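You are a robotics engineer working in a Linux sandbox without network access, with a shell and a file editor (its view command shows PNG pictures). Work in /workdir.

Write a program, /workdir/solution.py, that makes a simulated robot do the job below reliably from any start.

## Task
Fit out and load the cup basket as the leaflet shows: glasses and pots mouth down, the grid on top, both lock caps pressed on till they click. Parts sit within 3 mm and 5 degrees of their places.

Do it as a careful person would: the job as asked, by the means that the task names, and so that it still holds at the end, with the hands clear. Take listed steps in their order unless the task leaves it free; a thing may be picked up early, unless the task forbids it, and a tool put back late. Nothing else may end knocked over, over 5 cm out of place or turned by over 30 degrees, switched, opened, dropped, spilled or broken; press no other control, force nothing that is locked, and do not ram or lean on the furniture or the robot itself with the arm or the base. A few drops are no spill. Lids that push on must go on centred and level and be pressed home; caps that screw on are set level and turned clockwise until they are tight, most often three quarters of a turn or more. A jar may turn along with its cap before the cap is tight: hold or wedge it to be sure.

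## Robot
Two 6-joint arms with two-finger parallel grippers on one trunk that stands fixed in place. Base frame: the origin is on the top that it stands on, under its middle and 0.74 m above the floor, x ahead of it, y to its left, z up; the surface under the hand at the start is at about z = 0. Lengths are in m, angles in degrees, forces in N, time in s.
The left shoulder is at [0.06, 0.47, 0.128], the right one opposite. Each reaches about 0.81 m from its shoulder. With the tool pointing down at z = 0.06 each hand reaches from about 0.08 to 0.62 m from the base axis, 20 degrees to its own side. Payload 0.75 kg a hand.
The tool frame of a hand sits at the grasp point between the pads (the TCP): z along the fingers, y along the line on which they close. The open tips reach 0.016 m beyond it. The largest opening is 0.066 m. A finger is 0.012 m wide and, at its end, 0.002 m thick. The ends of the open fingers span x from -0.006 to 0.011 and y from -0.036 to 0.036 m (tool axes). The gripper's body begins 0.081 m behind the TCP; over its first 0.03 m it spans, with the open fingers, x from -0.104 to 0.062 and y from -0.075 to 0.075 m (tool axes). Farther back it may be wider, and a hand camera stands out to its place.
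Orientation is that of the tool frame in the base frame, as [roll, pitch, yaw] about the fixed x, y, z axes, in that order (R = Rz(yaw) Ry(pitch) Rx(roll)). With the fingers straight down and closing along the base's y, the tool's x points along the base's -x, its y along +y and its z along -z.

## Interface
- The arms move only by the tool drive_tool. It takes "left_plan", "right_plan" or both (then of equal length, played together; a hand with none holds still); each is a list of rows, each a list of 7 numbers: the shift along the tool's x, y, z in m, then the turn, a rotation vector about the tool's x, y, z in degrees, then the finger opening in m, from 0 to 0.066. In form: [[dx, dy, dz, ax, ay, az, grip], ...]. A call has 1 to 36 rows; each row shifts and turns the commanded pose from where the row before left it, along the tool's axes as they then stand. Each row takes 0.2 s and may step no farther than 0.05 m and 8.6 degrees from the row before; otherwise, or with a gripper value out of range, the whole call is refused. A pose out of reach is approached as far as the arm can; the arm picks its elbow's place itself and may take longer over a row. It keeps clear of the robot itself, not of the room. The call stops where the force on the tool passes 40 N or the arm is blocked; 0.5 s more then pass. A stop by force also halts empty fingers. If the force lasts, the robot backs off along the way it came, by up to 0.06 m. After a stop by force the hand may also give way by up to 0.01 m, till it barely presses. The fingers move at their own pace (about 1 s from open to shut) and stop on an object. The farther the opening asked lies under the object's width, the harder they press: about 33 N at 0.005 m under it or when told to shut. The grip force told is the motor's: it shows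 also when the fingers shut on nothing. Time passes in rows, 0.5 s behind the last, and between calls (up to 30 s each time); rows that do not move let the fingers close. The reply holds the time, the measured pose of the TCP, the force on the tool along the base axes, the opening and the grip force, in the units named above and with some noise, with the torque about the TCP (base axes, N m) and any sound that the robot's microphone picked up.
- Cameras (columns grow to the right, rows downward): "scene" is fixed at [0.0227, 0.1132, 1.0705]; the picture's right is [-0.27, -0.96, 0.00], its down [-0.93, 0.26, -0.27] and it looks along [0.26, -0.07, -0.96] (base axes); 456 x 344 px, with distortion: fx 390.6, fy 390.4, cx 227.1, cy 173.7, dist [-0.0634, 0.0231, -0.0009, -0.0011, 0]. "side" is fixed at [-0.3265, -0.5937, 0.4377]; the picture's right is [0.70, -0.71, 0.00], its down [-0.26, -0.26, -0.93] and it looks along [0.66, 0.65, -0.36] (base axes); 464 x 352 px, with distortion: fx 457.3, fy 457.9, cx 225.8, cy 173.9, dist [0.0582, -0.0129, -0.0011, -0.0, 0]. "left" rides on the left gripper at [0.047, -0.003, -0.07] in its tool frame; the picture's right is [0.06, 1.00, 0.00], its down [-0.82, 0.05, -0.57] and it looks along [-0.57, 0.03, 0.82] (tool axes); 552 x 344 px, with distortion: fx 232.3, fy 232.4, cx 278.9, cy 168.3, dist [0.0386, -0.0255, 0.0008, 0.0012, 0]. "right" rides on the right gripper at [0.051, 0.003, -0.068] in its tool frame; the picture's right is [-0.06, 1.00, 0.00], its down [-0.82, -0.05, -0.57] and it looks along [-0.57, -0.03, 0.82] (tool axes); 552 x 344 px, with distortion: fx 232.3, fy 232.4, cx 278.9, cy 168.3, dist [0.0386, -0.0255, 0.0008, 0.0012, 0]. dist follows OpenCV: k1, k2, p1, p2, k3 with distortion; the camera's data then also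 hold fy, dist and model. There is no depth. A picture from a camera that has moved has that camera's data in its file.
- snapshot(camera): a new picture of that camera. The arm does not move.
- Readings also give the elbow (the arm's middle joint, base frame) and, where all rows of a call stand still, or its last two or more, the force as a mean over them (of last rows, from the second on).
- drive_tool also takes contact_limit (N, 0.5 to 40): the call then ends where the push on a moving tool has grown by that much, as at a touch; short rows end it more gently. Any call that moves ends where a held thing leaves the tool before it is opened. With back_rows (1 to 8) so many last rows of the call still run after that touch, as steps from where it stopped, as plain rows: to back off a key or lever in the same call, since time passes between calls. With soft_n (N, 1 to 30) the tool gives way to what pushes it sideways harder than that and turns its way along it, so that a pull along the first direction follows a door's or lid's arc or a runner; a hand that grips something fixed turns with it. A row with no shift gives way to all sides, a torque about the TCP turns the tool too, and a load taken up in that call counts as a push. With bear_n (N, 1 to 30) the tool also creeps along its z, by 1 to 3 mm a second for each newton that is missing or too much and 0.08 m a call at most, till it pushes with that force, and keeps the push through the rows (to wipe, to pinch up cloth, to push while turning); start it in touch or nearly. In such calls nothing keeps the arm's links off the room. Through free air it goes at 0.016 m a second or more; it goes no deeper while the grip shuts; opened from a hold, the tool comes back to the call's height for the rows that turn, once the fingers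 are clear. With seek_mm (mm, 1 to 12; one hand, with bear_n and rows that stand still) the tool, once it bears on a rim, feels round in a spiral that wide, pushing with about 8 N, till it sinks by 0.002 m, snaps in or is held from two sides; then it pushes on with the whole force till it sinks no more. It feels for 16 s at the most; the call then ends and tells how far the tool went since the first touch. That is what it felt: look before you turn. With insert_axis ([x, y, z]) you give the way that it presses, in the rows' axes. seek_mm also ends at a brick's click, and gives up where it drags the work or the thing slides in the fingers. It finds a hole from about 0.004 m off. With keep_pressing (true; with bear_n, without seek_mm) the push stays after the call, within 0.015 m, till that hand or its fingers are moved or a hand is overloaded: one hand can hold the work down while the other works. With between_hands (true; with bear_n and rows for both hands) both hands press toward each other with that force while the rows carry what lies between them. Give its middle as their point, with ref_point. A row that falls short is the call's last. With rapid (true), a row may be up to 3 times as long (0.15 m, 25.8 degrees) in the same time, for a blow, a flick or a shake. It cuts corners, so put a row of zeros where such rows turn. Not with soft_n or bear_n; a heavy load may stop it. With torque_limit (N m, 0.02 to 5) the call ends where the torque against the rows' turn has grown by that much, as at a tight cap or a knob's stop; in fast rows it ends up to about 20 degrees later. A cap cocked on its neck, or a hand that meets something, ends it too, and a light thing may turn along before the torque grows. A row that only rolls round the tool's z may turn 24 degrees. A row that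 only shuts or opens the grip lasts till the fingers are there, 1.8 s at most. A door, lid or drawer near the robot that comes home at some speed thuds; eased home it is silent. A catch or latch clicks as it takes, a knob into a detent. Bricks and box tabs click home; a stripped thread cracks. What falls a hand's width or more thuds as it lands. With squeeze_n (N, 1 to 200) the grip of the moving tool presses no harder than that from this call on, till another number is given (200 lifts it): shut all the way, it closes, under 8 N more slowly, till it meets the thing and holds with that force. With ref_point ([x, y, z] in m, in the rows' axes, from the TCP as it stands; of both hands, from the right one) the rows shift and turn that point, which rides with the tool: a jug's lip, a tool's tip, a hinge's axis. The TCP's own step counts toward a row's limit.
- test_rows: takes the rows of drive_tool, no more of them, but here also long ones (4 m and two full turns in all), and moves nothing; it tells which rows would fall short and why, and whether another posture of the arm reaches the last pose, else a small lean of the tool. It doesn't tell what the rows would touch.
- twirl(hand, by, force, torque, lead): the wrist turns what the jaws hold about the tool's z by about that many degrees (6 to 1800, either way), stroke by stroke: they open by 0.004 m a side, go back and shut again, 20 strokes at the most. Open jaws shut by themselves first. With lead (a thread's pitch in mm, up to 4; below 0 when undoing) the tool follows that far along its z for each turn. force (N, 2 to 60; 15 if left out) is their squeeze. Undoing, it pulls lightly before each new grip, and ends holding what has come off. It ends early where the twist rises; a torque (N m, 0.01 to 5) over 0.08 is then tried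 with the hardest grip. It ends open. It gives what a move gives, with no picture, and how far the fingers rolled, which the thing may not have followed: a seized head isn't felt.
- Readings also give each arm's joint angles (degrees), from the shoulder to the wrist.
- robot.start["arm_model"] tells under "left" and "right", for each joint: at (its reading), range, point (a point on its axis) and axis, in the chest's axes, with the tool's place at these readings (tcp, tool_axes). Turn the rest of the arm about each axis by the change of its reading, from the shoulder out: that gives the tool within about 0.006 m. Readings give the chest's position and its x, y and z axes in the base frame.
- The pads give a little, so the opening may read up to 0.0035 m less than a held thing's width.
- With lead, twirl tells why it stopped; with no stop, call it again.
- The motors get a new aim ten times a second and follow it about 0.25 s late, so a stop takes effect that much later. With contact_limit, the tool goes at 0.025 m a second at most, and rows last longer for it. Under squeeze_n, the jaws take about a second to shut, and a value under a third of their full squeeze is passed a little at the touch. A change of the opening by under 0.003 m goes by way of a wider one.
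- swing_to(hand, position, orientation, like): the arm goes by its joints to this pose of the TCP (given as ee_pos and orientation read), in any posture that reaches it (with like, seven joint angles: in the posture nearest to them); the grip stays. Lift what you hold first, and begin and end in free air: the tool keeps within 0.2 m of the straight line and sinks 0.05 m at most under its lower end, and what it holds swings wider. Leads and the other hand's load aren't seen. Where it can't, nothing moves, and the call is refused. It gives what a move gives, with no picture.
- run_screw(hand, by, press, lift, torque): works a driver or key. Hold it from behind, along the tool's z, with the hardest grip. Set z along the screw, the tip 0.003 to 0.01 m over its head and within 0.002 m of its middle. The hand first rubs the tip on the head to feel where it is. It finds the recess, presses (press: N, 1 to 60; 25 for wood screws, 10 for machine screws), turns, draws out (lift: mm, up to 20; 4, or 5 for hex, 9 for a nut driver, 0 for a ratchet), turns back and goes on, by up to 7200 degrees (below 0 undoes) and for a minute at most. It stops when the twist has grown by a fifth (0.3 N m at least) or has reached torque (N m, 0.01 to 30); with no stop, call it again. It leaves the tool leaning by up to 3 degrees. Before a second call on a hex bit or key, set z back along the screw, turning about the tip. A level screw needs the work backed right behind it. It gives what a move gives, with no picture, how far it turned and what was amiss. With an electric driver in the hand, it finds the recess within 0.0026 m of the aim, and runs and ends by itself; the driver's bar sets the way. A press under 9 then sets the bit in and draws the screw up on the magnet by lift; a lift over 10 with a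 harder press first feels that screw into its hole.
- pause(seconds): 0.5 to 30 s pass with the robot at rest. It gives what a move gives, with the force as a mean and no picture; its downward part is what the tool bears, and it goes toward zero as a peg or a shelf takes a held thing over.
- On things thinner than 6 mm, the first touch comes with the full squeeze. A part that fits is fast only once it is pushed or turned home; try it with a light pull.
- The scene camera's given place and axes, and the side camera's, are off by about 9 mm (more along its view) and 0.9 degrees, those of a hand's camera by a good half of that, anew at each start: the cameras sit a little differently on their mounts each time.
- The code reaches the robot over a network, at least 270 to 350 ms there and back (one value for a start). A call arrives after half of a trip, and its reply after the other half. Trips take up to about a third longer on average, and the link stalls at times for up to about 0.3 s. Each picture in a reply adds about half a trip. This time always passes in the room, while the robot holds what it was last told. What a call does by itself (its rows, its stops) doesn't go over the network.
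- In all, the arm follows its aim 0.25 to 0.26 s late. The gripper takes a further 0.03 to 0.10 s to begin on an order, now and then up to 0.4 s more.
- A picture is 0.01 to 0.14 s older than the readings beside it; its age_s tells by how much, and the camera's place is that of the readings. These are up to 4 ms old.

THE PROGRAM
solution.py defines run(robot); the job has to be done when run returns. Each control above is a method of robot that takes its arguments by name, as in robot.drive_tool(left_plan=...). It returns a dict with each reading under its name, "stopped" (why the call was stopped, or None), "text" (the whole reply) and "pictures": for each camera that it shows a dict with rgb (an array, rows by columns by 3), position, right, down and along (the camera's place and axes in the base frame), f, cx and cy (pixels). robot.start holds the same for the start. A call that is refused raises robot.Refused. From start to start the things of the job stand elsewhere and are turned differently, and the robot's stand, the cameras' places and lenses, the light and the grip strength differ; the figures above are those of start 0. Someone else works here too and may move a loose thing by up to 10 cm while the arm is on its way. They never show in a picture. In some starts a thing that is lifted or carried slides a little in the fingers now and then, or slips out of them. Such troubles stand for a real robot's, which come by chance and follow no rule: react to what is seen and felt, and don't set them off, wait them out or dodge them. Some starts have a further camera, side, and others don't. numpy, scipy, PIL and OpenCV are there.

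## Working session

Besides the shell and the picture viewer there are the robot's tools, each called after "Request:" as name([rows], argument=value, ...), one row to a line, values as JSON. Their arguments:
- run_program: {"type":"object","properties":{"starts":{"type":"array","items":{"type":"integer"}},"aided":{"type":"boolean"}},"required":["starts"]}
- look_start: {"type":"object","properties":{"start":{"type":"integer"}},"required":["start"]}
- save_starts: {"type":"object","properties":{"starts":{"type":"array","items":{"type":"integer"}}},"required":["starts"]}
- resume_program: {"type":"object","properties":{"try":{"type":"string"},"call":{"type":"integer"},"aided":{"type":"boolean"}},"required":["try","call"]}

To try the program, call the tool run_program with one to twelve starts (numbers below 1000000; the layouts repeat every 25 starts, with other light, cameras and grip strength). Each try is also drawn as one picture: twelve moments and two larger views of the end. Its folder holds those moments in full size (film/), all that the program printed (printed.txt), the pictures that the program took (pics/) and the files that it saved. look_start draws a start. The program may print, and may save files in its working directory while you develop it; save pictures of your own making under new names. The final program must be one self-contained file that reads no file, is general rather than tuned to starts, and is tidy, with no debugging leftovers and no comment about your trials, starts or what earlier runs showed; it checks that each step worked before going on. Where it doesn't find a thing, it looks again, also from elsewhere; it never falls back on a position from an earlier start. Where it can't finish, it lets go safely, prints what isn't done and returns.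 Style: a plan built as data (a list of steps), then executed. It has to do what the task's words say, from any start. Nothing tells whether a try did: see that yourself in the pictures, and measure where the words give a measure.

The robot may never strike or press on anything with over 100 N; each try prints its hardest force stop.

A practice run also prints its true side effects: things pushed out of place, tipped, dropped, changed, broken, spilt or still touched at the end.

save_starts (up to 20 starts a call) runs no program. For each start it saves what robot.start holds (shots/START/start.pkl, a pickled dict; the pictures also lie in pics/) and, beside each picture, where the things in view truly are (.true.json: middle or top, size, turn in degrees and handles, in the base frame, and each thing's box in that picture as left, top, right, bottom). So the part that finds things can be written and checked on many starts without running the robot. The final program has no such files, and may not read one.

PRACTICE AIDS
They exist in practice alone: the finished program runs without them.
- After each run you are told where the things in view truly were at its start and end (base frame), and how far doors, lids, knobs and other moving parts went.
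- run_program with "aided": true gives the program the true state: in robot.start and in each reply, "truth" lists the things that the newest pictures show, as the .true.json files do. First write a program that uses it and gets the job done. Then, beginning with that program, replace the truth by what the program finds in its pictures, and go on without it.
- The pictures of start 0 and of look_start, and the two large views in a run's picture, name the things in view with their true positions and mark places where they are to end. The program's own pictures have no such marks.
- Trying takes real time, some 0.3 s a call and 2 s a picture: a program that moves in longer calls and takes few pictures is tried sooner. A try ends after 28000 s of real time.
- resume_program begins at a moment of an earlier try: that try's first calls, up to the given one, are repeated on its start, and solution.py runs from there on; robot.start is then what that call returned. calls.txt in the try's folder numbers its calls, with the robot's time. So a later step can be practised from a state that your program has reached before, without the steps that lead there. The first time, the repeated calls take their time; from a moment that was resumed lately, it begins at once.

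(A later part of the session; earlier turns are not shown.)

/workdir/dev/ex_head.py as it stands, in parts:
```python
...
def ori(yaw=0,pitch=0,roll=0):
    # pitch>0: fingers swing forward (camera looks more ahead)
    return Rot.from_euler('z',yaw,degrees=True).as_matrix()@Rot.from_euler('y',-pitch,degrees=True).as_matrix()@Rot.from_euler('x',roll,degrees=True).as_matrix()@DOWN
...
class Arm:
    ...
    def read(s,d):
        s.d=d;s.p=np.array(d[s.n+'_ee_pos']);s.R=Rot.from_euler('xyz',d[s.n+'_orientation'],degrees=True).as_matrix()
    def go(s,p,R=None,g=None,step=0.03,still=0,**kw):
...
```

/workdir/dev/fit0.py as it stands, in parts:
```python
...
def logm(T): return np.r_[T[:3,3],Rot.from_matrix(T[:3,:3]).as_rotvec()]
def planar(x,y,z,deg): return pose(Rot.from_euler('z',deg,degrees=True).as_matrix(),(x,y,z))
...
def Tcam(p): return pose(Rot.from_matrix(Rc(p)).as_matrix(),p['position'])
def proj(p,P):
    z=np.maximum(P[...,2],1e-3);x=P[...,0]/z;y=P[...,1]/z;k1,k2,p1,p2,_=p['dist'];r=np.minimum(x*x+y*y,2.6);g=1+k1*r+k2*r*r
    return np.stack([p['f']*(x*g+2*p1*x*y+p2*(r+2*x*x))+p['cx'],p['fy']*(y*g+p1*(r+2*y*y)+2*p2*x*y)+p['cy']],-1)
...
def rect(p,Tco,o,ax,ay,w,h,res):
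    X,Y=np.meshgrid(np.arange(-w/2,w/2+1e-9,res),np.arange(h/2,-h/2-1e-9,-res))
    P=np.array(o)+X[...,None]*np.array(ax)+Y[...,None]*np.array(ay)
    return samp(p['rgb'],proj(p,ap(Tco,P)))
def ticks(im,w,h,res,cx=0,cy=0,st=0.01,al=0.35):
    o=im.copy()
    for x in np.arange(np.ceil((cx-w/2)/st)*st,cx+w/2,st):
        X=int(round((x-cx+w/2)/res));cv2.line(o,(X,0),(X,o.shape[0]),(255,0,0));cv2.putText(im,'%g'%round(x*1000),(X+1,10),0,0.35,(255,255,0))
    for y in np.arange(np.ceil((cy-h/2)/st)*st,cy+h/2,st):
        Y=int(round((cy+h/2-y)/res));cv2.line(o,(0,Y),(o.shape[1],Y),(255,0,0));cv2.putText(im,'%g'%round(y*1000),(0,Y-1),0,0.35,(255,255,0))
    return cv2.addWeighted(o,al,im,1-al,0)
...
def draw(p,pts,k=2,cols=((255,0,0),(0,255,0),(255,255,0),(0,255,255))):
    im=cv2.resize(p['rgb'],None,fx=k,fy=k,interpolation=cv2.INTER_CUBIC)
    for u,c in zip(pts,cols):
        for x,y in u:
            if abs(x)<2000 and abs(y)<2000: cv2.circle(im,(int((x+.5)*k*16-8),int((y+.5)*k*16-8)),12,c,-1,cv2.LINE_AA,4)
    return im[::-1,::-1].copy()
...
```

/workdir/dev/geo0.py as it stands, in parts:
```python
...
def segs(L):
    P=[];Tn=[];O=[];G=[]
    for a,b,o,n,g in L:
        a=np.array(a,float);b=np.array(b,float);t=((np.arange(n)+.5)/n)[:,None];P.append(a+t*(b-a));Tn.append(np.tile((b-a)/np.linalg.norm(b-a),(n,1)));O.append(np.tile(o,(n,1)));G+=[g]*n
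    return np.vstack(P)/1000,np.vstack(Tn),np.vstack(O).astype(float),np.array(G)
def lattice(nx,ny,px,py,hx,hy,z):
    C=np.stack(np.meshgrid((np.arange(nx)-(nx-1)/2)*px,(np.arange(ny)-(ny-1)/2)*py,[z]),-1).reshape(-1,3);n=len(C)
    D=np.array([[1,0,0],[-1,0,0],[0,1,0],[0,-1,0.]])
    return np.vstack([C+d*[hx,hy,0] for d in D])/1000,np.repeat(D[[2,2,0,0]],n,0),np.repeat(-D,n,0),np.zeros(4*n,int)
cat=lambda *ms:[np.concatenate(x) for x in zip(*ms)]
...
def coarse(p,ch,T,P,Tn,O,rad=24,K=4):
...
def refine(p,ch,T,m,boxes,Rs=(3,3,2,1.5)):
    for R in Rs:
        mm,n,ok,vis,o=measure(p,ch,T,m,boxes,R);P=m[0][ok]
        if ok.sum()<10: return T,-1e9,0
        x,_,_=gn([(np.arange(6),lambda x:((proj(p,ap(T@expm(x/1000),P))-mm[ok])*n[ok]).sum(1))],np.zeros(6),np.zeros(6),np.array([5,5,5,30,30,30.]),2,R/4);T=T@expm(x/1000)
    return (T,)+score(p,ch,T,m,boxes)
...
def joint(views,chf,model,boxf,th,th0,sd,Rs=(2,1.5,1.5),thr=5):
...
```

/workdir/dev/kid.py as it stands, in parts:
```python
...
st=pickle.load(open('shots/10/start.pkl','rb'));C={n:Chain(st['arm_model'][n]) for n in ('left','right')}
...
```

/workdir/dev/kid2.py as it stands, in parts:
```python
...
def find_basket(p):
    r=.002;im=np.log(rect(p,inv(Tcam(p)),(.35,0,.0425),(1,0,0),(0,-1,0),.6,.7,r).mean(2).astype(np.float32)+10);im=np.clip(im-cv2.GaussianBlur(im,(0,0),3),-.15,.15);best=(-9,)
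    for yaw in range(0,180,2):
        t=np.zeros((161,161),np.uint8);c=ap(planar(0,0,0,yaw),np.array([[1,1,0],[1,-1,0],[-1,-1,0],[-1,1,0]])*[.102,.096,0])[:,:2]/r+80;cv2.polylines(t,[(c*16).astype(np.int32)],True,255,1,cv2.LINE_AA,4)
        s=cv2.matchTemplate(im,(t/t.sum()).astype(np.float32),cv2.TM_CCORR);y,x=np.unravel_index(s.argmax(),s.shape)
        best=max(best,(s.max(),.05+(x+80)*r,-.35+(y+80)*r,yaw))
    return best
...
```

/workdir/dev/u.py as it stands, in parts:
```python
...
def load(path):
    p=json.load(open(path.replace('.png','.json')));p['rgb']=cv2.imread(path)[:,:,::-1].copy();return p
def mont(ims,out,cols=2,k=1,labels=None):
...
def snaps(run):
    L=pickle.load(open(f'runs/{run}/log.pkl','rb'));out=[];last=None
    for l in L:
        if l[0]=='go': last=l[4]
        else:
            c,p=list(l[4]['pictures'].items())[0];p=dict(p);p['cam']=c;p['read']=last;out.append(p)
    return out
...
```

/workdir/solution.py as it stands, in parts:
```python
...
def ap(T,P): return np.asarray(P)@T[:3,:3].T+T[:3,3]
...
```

View /workdir/v/a.png

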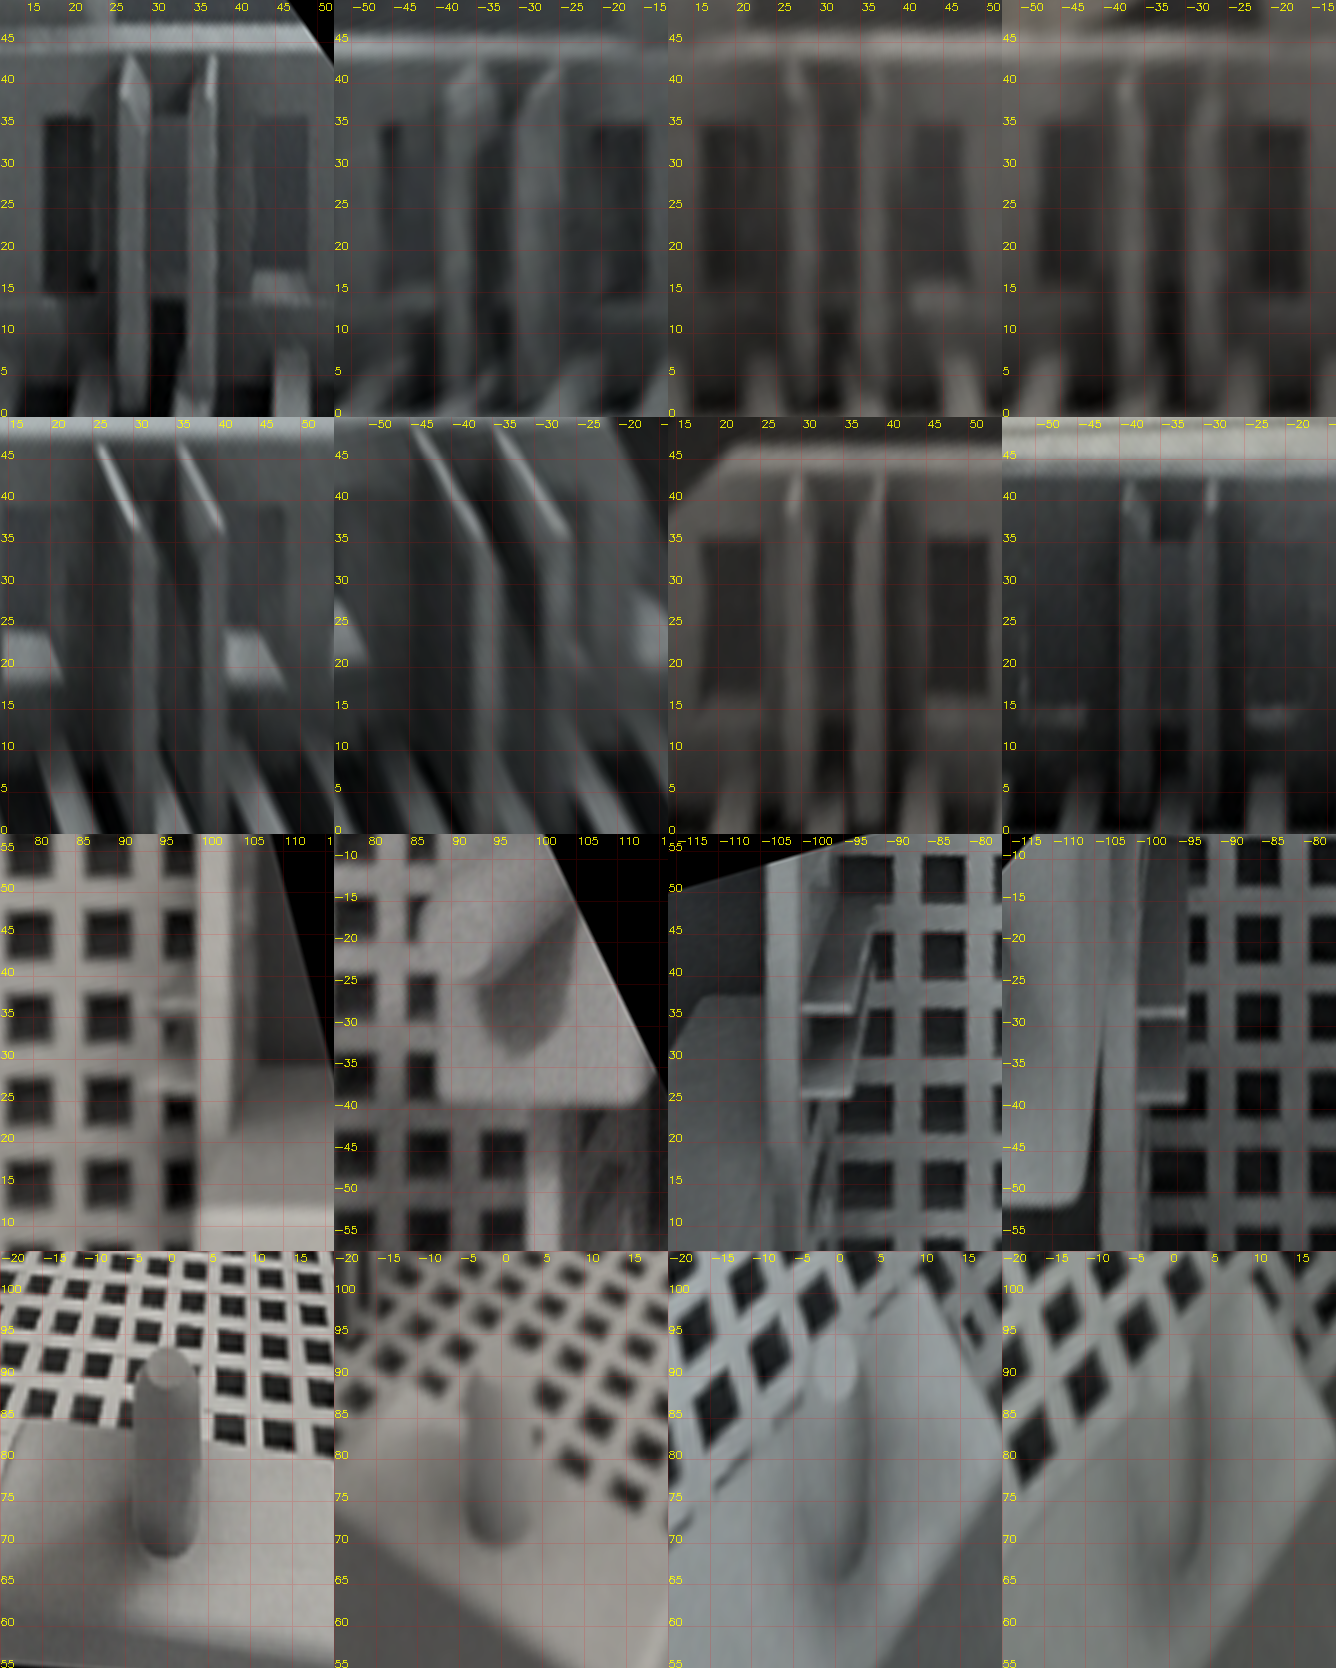

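```bash
cd /workdir && cat > dev/grid.py <<'E'
import sys;sys.path.insert(0,'dev')
from geo0 import *
B,S=pickle.load(open('dev/s10.pkl','rb'))
names='px py hx hy zt cx oy ex ey pin pr hl hw hz'.split()
th0=np.array([13.8,13.7,4.6,4.6,4,104,88,124,26,113,4.7,30,6,30.]);sd=np.array([1,1,1,1,.001,5,.01,2,5,3,3,3,3,3])
def circle(c,r,n,sg,g):
    a=np.arange(n)*2*np.pi/n;D=np.c_[np.cos(a),np.sin(a),0*a];return (np.array(c)+r*D)/1000,np.c_[-D[:,1],D[:,0],0*a],sg*D,np.full(n,g)
def model(t):
    px,py,hx,hy,zt,cx,oy,ex,ey,pin,pr,hl,hw,hz=t;L=[]
    for s in (1,-1):
        L+=[((-cx,s*oy,zt),(cx,s*oy,zt),(0,s,0),40,1),((s*ex,-ey,zt),(s*ex,ey,zt),(s,0,0),16,1)]+[((s*ex,k*ey,zt),(s*cx,k*oy,zt),(s,0,0),16,1) for k in (1,-1)]
    return cat(lattice(14,12,px,py,hx,hy,zt),segs(L),circle((pin,0,zt),pr,16,-1,2),circle((-pin,0,zt),pr,16,-1,2))
boxes=lambda t:[((-31,-7,0),(31,7,30))]
ch=lambda p:p['rgb'].astype(np.float32)@np.float32([-1,0,1])
V=[S[i] for i in (15,16,17,18)];G=planar(.259,.329,.002,-3)
def lock(p,th):
    m=model(th);bx=boxes(th);T=inv(p['T'])@G
    T=max((refine(p,ch(p),t,m,bx) for t in coarse(p,ch(p),T,*m[:3],K=2,rad=8)),key=lambda r:r[1])[0]
    p['Tco'],_,p['q_']=refine(p,ch(p),T,m,bx);print(p['q_'],logm(p['T']@p['Tco']))
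for p in V: lock(p,th0)
th=joint(V,ch,model,boxes,th0,th0,sd,(5,4,3,2,1.5))
for p in V: lock(p,th)
m=model(th);r=.0003
ims=[draw(p,[proj(p,ap(p['Tco'],m[0]))],1.5) for p in V[1:3]]
p=V[1];ims.append(ticks(rect(p,p['Tco'],(0,0,.03),(1,0,0),(0,1,0),.1,.06,.000125),.1,.06,.000125,st=.005,al=.2))
p=V[2];ims.append(ticks(rect(p,p['Tco'],(0,0,.03),(1,0,0),(0,1,0),.1,.06,.000125),.1,.06,.000125,st=.005,al=.2))
mont(ims,'v/a.png')
ims=[]
for i,c in ((14,(.478,-.257)),(14,(.395,-.191)),(14,(.468,-.164)),(12,(.468,-.164)),(13,(.232,-.294)),(10,(.229,-.075)),(12,(.367,-.271)),(11,(.244,-.225))):
    p=S[i];pt=np.r_[c,.037]+[.003,.002,0];d=p['T'][:3,3]-pt;a=np.cross([0,0,1],d);a/=np.linalg.norm(a);d/=np.linalg.norm(d);print(np.degrees(np.arcsin(d[2])))
    ims.append(ticks(rect(p,inv(p['T']),pt,a,np.cross(d,a),.07,.1,.00017),.07,.1,.00017,st=.005,al=.15))
mont(ims,'v/b.png',4)
E
python3 dev/grid.py
```

```text
0.7569444444444444 [ 0.2554  0.3288 -0.0028 -0.0103 -0.0196 -0.05  ]
0.7293388429752066 [ 0.2542  0.329  -0.0007  0.0005 -0.0029 -0.051 ]
0.8671023965141612 [ 0.2551  0.3302 -0.0013 -0.0034 -0.0266 -0.0553]
0.22560975609756098 [ 0.2649  0.3288 -0.0019 -0.0525 -0.0098 -0.0481]
5 0.16213828215280496 [ 13.45  13.36   4.46   4.5    4.   102.47  88.   124.32  24.91 112.77   3.9   30.     6.    30.  ]
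4 0.1496224519030582 [ 13.45  13.35   4.46   4.48   4.   102.41  88.   124.37  25.09 113.32   4.58  30.     6.    30.  ]
3 0.1390445113219141 [ 13.45  13.34   4.46   4.48   4.   102.41  88.   124.37  25.11 113.31   4.62  30.     6.    30.  ]
2 0.1295426836758359 [ 13.45  13.34   4.47   4.47   4.   102.41  88.   124.38  25.14 113.33   4.63  30.     6.    30.  ]
1.5 0.12549427221447143 [ 13.46  13.34   4.48   4.47   4.   102.4   88.   124.39  25.16 113.35   4.64  30.     6.    30.  ]
0.921602787456446 [ 0.2545  0.3292  0.0033 -0.0012 -0.0034 -0.0499]
0.9472573839662447 [ 0.254   0.3299  0.003  -0.0011 -0.0017 -0.0509]
0.9605263157894737 [ 0.2541  0.33    0.0028  0.0012 -0.0031 -0.0548]
0.2804878048780488 [ 0.2666  0.3289  0.002  -0.0018 -0.0169 -0.0485]
32.444790635783306
42.04648630952101
30.009349392494467
40.583298953989335
73.3092618179176
73.55282356662839
73.58912802012914
75.07342313266992
```

View /workdir/v/a.png

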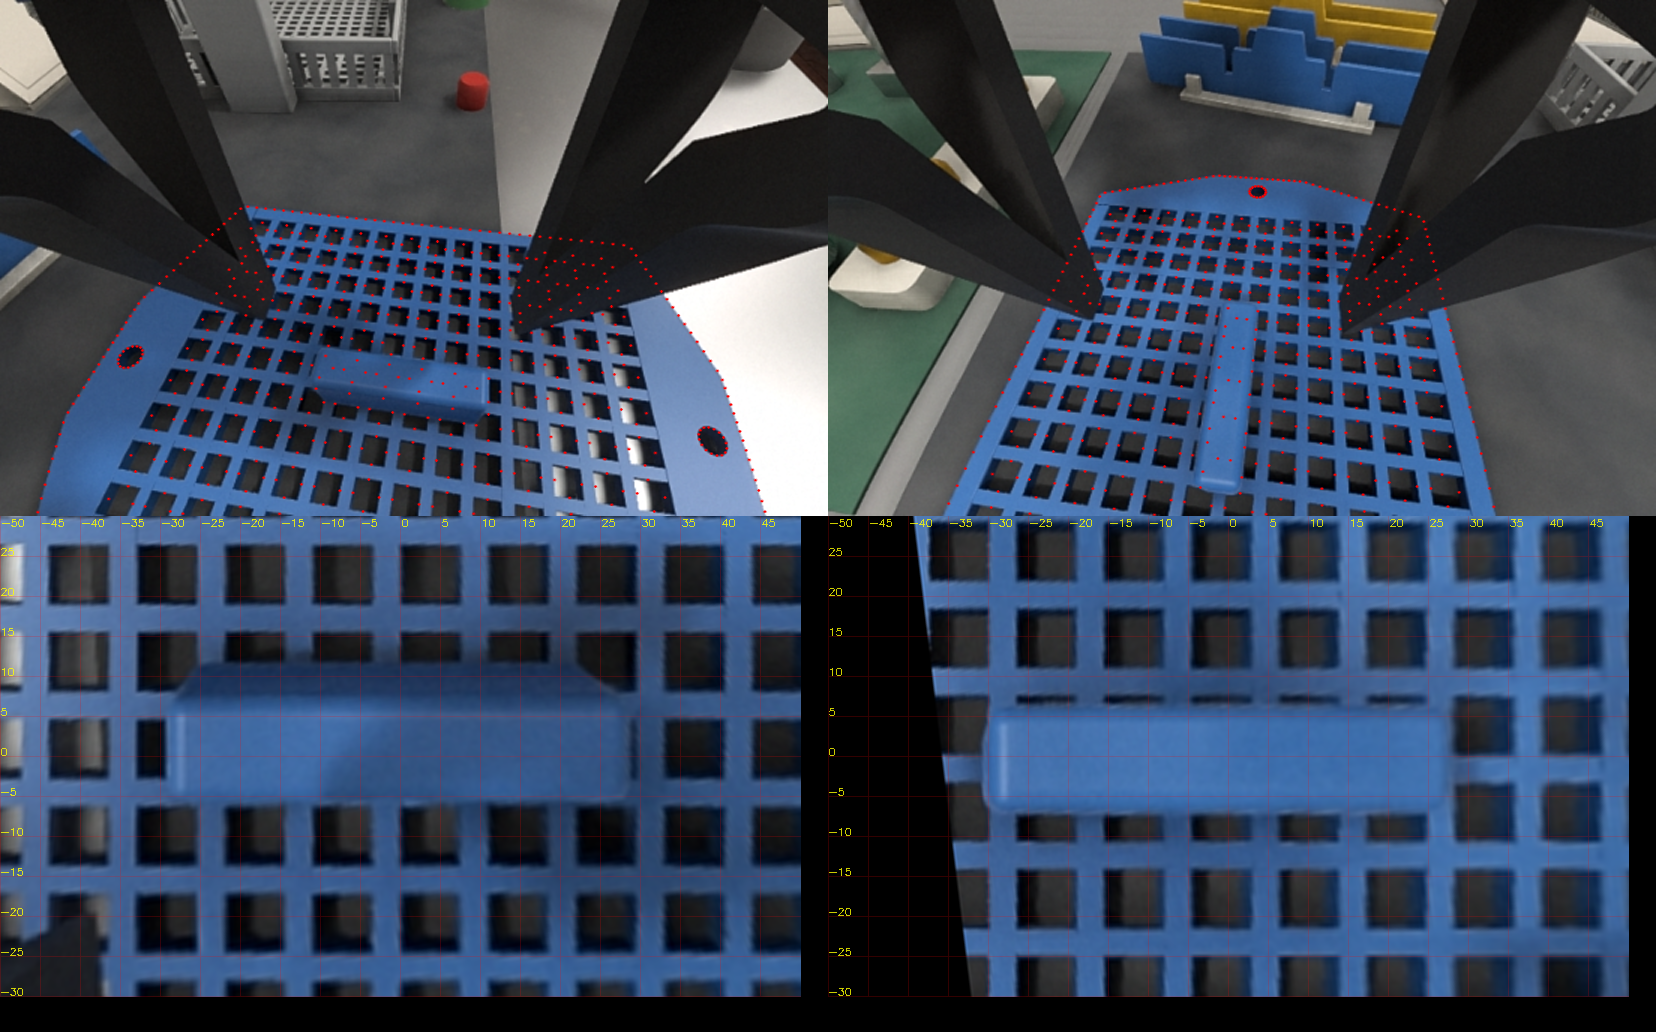

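View /workdir/v/b.png

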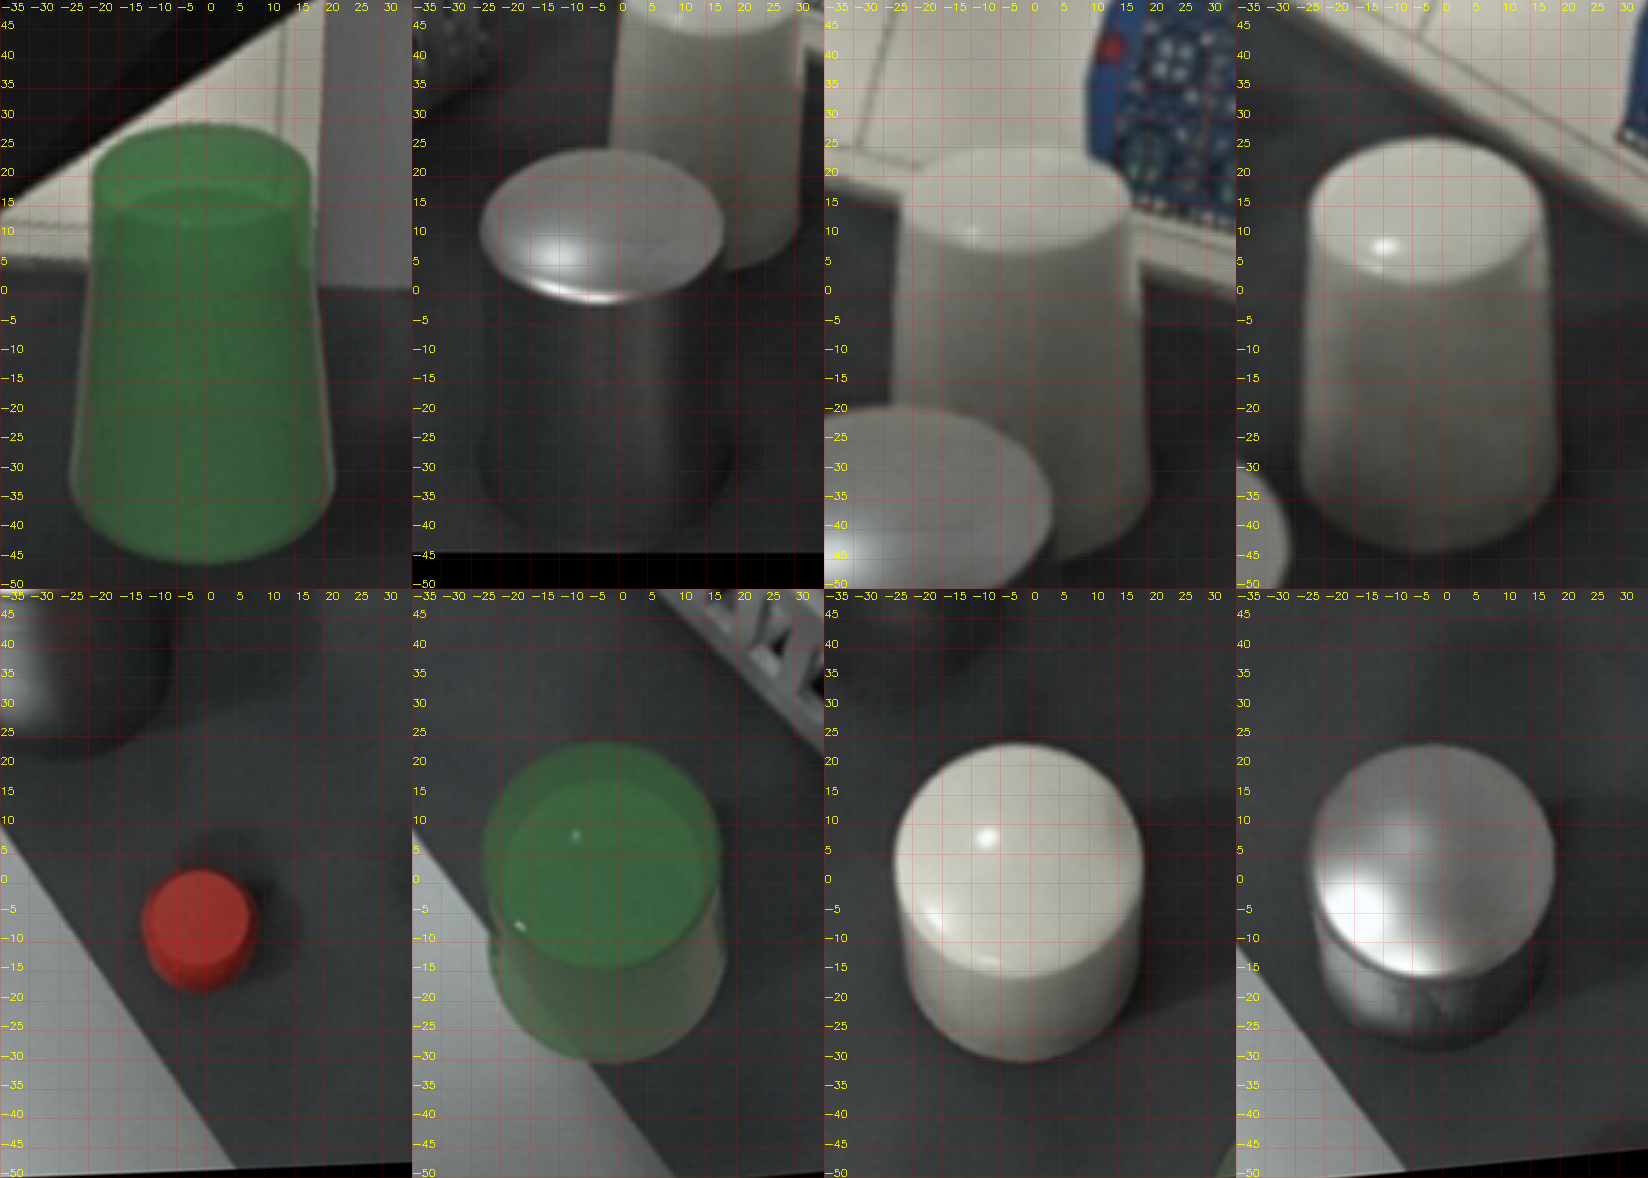

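```bash
cd /workdir
cat > /tmp/a.py <<'E'
import sys;sys.path.insert(0,'dev')
from kid2 import *
ims=[]
def lean(sh,p,d,z):
    for a in range(0,70):
        for s in (1,-1):
            w=np.r_[p+s*d*.2*np.sin(np.radians(a)),z+.2*np.cos(np.radians(a))]
            if np.linalg.norm(w-sh)<.59: return a
    return 99
L=np.array([.06,.47,.128]);R=L*[1,-1,1]
for s in range(20):
    p=snaps(f'006_start{s}')[0] if os.path.exists(f'runs/006_start{s}') else pickle.load(open(f'shots/{s}/start.pkl','rb'))['pictures']['scene']
    b=find_basket(p);B=planar(b[1],b[2],0,b[3]);ex,ey=B[:2,0],B[:2,1];c=B[:2,3]
    u=lambda v:v/np.linalg.norm(v)
    print(s,np.round(b,3),'long',[lean(L,c+k*.032*ey,ex,.1) for k in (1,-1)],'cross',[lean(L,c+k*.034*ex,ey,.1) for k in (1,-1)],'grid',lean(L,c,ex,.14),'cups',sorted(lean(R,c+i*.068*ex+j*.064*ey,u(c-R[:2]),.14) for i in (-1,0,1) for j in (-1,0,1)))
    ims.append(ticks(rect(p,inv(Tcam(p)),(.37,0,0),(0,-1,0),(1,0,0),1.1,.86,.0028),1.1,.86,.0028,0,.37,st=.2,al=.12))
mont(ims,'v/a.png',5,1,list(range(20)))
print(st['arm_model']['left'])
E
python3 /tmp/a.py
```

```text
0 [ 0.13  0.29  0.06 76.  ] long [0, 0] cross [0, 0] grid 0 cups [0, 0, 0, 7, 9, 13, 26, 27, 31]
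1 [ 0.14  0.36 -0.04 84.  ] long [4, 17] cross [1, 29] grid 15 cups [0, 0, 0, 0, 0, 3, 3, 10, 18]
2 [ 0.14  0.4  -0.07 88.  ] long [18, 33] cross [22, 64] grid 29 cups [0, 0, 0, 0, 0, 1, 6, 10, 20]
3 [0.13 0.39 0.06 4.  ] long [0, 0] cross [0, 0] grid 0 cups [0, 5, 9, 18, 19, 25, 31, 34, 45]
4 [  0.14   0.37   0.06 102.  ] long [0, 0] cross [0, 0] grid 0 cups [0, 6, 8, 19, 19, 23, 31, 33, 46]
5 [ 0.11  0.29  0.01 88.  ] long [0, 0] cross [0, 0] grid 0 cups [0, 0, 0, 0, 0, 3, 7, 13, 20]
6 [  0.09   0.35   0.03 174.  ] long [0, 0] cross [0, 0] grid 0 cups [0, 0, 1, 2, 8, 17, 18, 24, 32]
7 [ 0.12  0.41 -0.02 90.  ] long [7, 21] cross [5, 36] grid 18 cups [0, 0, 0, 4, 6, 12, 17, 21, 31]
8 [  0.09   0.37   0.05 102.  ] long [0, 0] cross [0, 0] grid 0 cups [0, 3, 5, 16, 17, 20, 29, 30, 42]
9 [ 0.14  0.36  0.05 82.  ] long [0, 0] cross [0, 0] grid 0 cups [0, 0, 5, 8, 14, 21, 26, 31, 38]
10 [ 0.09  0.41  0.04 94.  ] long [0, 4] cross [0, 11] grid 2 cups [0, 4, 8, 16, 18, 23, 29, 33, 44]
11 [ 0.14  0.4  -0.05 86.  ] long [15, 30] cross [15, 47] grid 26 cups [0, 0, 0, 0, 0, 5, 9, 13, 23]
12 [ 0.14  0.36 -0.04 90.  ] long [3, 14] cross [0, 33] grid 12 cups [0, 0, 0, 0, 0, 1, 5, 10, 19]
13 [ 0.12  0.3   0.05 16.  ] long [0, 0] cross [0, 0] grid 0 cups [0, 0, 0, 7, 8, 10, 20, 21, 33]
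14 [ 0.14  0.34  0.   96.  ] long [0, 0] cross [0, 8] grid 0 cups [0, 0, 0, 0, 0, 7, 12, 16, 26]
15 [ 0.08  0.32  0.   90.  ] long [0, 0] cross [0, 2] grid 0 cups [0, 0, 0, 0, 0, 7, 7, 14, 22]
16 [0.14 0.37 0.05 8.  ] long [0, 0] cross [0, 0] grid 0 cups [0, 3, 5, 16, 16, 20, 28, 30, 42]
17 [ 0.08  0.34  0.05 92.  ] long [0, 0] cross [0, 0] grid 0 cups [0, 0, 3, 6, 11, 21, 21, 28, 36]
18 [ 0.1   0.28  0.   90.  ] long [0, 0] cross [0, 0] grid 0 cups [0, 0, 0, 0, 0, 0, 3, 9, 16]
19 [ 0.09  0.41  0.   92.  ] long [1, 14] cross [0, 26] grid 12 cups [0, 0, 0, 9, 10, 16, 22, 25, 36]
{'at': [56.17, 43.89, 0.0, 22.48, 0.03, 114.62, 55.81], 'range': [[-175.0, 175.0], [-104.0, 70.0], [0.0, 0.0], [2.0, 178.0], [-175.0, 175.0], [-105.0, 126.0], [-175.0, 175.0]], 'point': [[0.06, 0.47, -0.048], [0.06, 0.47, 0.0], [0.06, 0.47, 0.0], [0.1997, 0.2616, 0.1749], [0.3017, 0.1094, 0.2551], [0.3527, 0.0333, 0.2952], [0.3517, 0.0347, 0.1905]], 'axis': [[0.0, 0.0, -1.0], [0.8307, 0.5567, 0.0], [0.0, 0.0, 0.0], [0.8307, 0.5567, 0.0], [-0.51, 0.761, -0.4008], [0.8308, 0.5566, -0.0004], [0.01, -0.0141, 0.9999]], 'slides': [False, False, False, False, False, False, False], 'tcp': [0.3508, 0.0361, 0.0955], 'tool_axes': [[-0.9999, 0.0057, 0.0093], [0.0058, 0.9999, 0.014], [-0.0092, 0.0141, -0.9999]]}
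```

View /workdir/v/a.png

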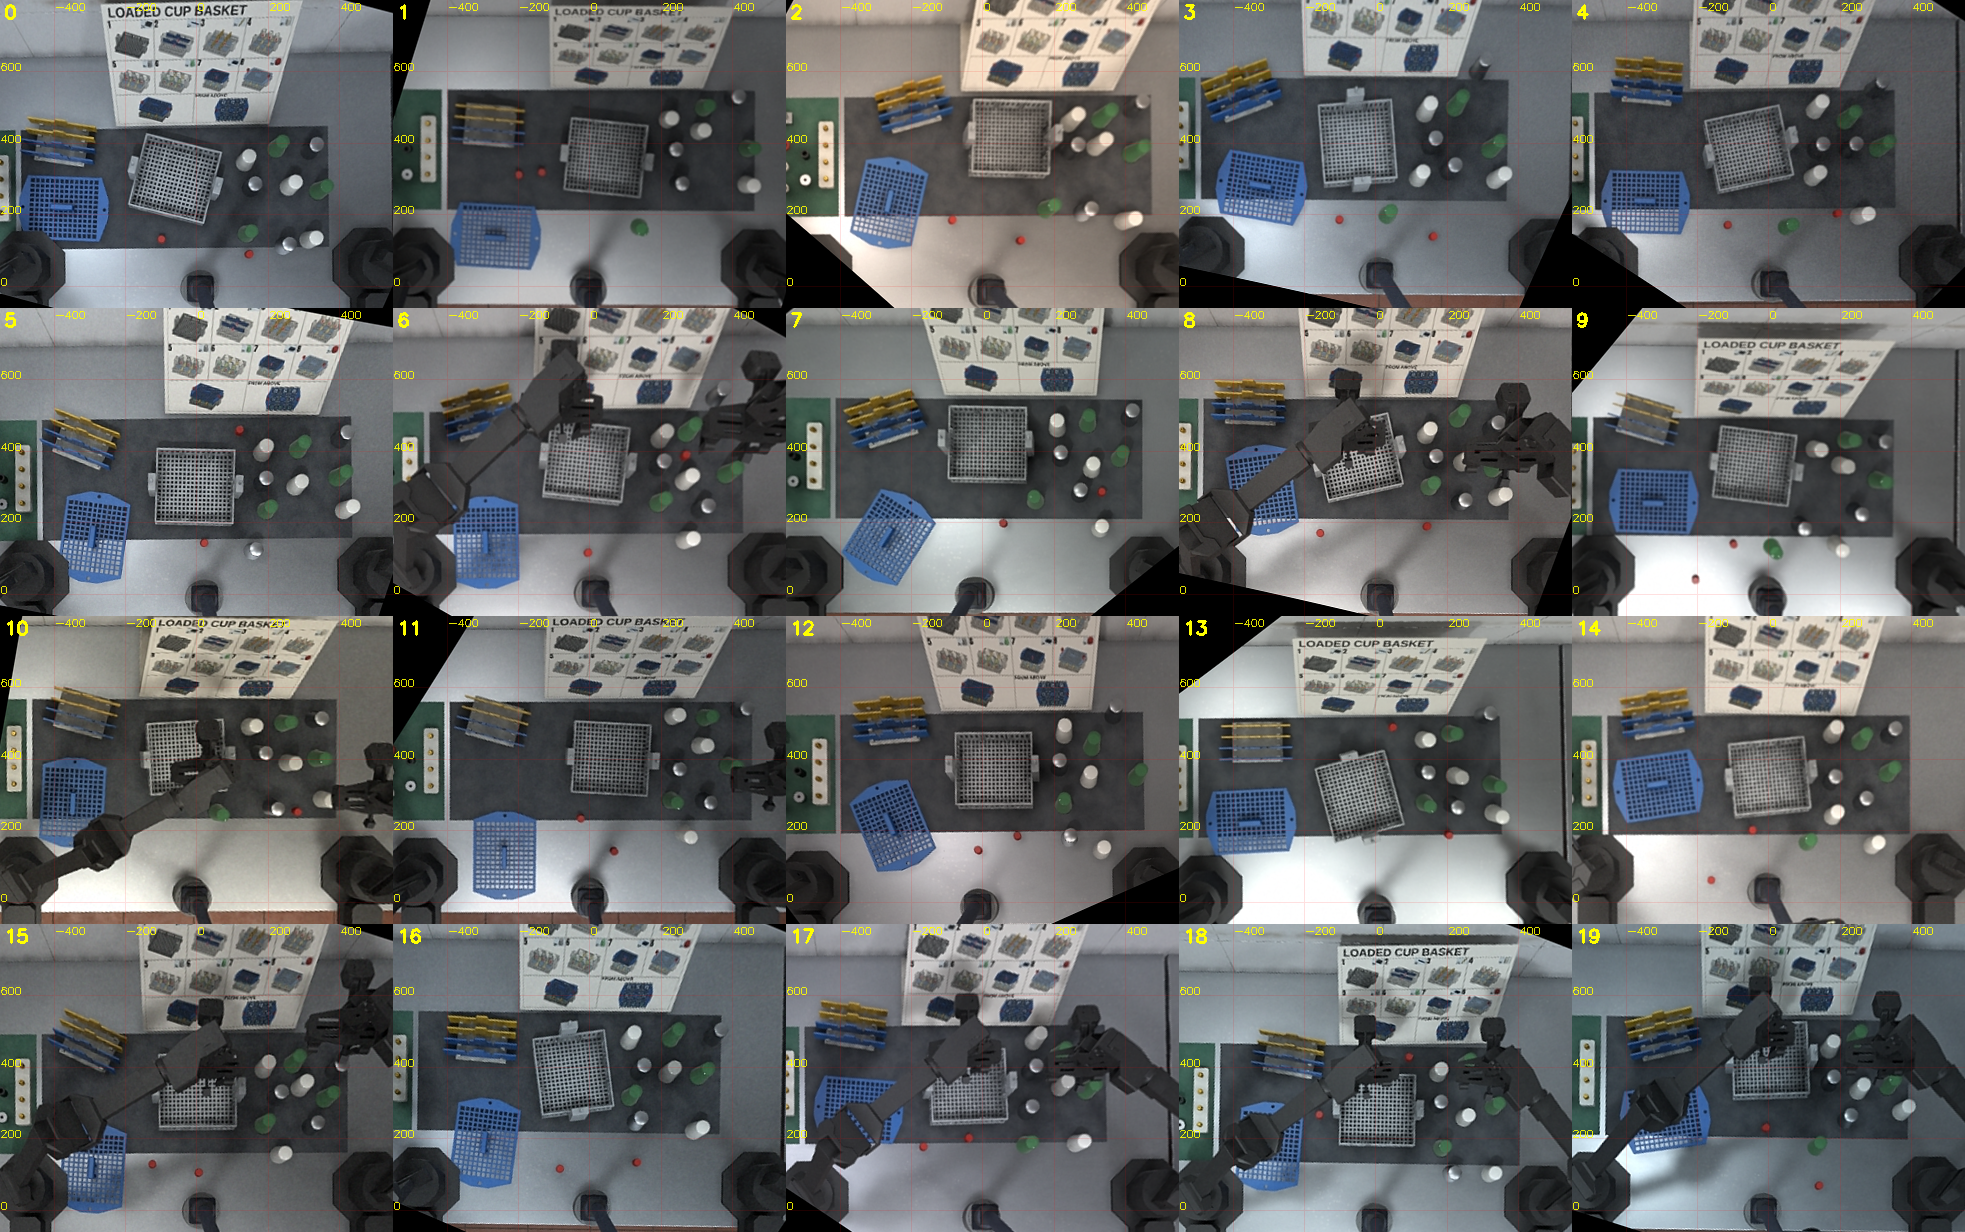

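```bash
cd /workdir && cp dev/ex_head.py solution.py && cat >> solution.py <<'E'
def run(robot):
    L=Arm(robot,'left')
    def drive(rows): d=robot.drive_tool(left_plan=[[*map(float,r),.066] for r in rows]);L.read(d)
    def probe(tag):
        drive([[.02,.02,-.03,0,0,0],[0,0,0,0,0,5],[0,0,0,0,0,-5]]+[[-.004,-.004,.006,0,0,0]]*5);print(tag,L.d['left_ee_pos'],L.d['left_orientation'])
    L.go([.3,.2,.17],ori(-50));probe('a');probe('b')
    for i in range(5): drive([[.00004,0,0,0,0,0]]*36)
    probe('+7.2mm')
    for i in range(5): drive([[0,0,0,0,0,.004]]*36)
    probe('+.72deg')
    for i in range(2): drive([[0,0,0,0,0,.04]]*36)
    probe('+2.9deg')
    for i in range(20): drive([[0]*6])
    probe('still')
    for i in range(20): drive([[0,0,.01*(-1)**i,0,0,0]]*3)
    probe('z')
    for i in range(20): drive([[0,.02*(-1)**i,0,0,0,0]]*3)
    probe('y')
    for i in range(20): drive([[0,0,0,0,5*(-1)**i,0]]*3)
    probe('rot')
    for i in range(10): L.go([.36,.22,.19],ori(-40,10));L.go([.3,.2,.17],ori(-50))
    probe('mixed')
    for i in range(10): L.go([.39,.0,.17],ori(-50));L.go([.3,.2,.17],ori(-50))
    probe('far')
E
```

```text
(no output)
```

Request:
run_program(starts=[7], aided=true)

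```text
start 7: the program ran to its end; ended at 323 s after 144 calls; force stops 0; side effects: none; picture: runs/008_start7/film.png
truly, at the start (base frame, m): 
truly, at the end (base frame, m): 
a [0.3002, 0.202, 0.1744] [-179.9, 0.5, 129.6]
b [0.3009, 0.2012, 0.1742] [-179.9, 1.0, 130.0]
+7.2mm [0.3006, 0.2014, 0.1748] [-179.8, 0.8, 130.1]
+.72deg [0.3008, 0.2016, 0.175] [-179.8, 0.9, 129.7]
+2.9deg [0.2994, 0.2011, 0.1749] [-179.7, 0.9, 127.2]
still [0.3001, 0.2018, 0.1745] [-179.7, 0.9, 126.8]
z [0.2998, 0.2019, 0.1752] [-179.6, 1.0, 127.2]
y [0.3001, 0.2011, 0.1748] [-179.7, 1.0, 126.9]
rot [0.3005, 0.2021, 0.1749] [-179.8, 0.7, 127.0]
mixed [0.2997, 0.2016, 0.1764] [-179.6, 0.9, 127.0]
far [0.2932, 0.2197, 0.1756] [-179.8, 1.1, 127.1]
```

Request:
look_start(start=3)

```text
time: 0.0
left_ee_pos: [0.2702, 0.1019, 0.2807]
left_orientation: [179.1, -0.4, 179.8]
left_force: [-0.3, -1.1, 0.8]
left_moment: [-0.01, 0.0, 0.0]
left_grip_width: 0.066
left_grip_force: 0.1
left_joint angles: [60.3, 15.6, 0.0, 59.0, 0.0, 106.4, 60.0]
left_elbow: [0.128, 0.3501, 0.401]
right_ee_pos: [0.3148, -0.1577, 0.2783]
right_orientation: [-179.5, -0.6, -179.7]
right_force: [0.6, 0.8, 0.3]
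right_moment: [-0.04, -0.01, 0.01]
right_grip_width: 0.066
right_grip_force: 0.0
right_joint angles: [50.7, 10.5, 0.0, 66.9, 0.3, 103.5, 50.4]
right_elbow: [0.1321, -0.382, 0.412]
chest position: [0.0002, 0.0001, 0.1282]
chest axes: [[1.0, 0.0004, 0.0], [-0.0004, 1.0, 0.0], [0.0, 0.0, 1.0]]
pictures: runs/009_start3/pics/000_scene.png, runs/009_start3/pics/000_right.png, runs/009_start3/pics/000_left.png, runs/009_start3/pics/000_side.png
```

```bash
cd /workdir; python3 -c "
import sys;sys.path.insert(0,'dev')
from u import *
S=snaps('004_start10')
a=[cv2.imread(f'runs/009_start3/pics/000_{c}.png')[:,:,::-1] for c in ('scene','side')]
mont(a+[S[i]['rgb'][::-1,::-1] for i in (2,3,4,5)],'v/a.png',2,1.7)
"
```

```text
(no output)
```

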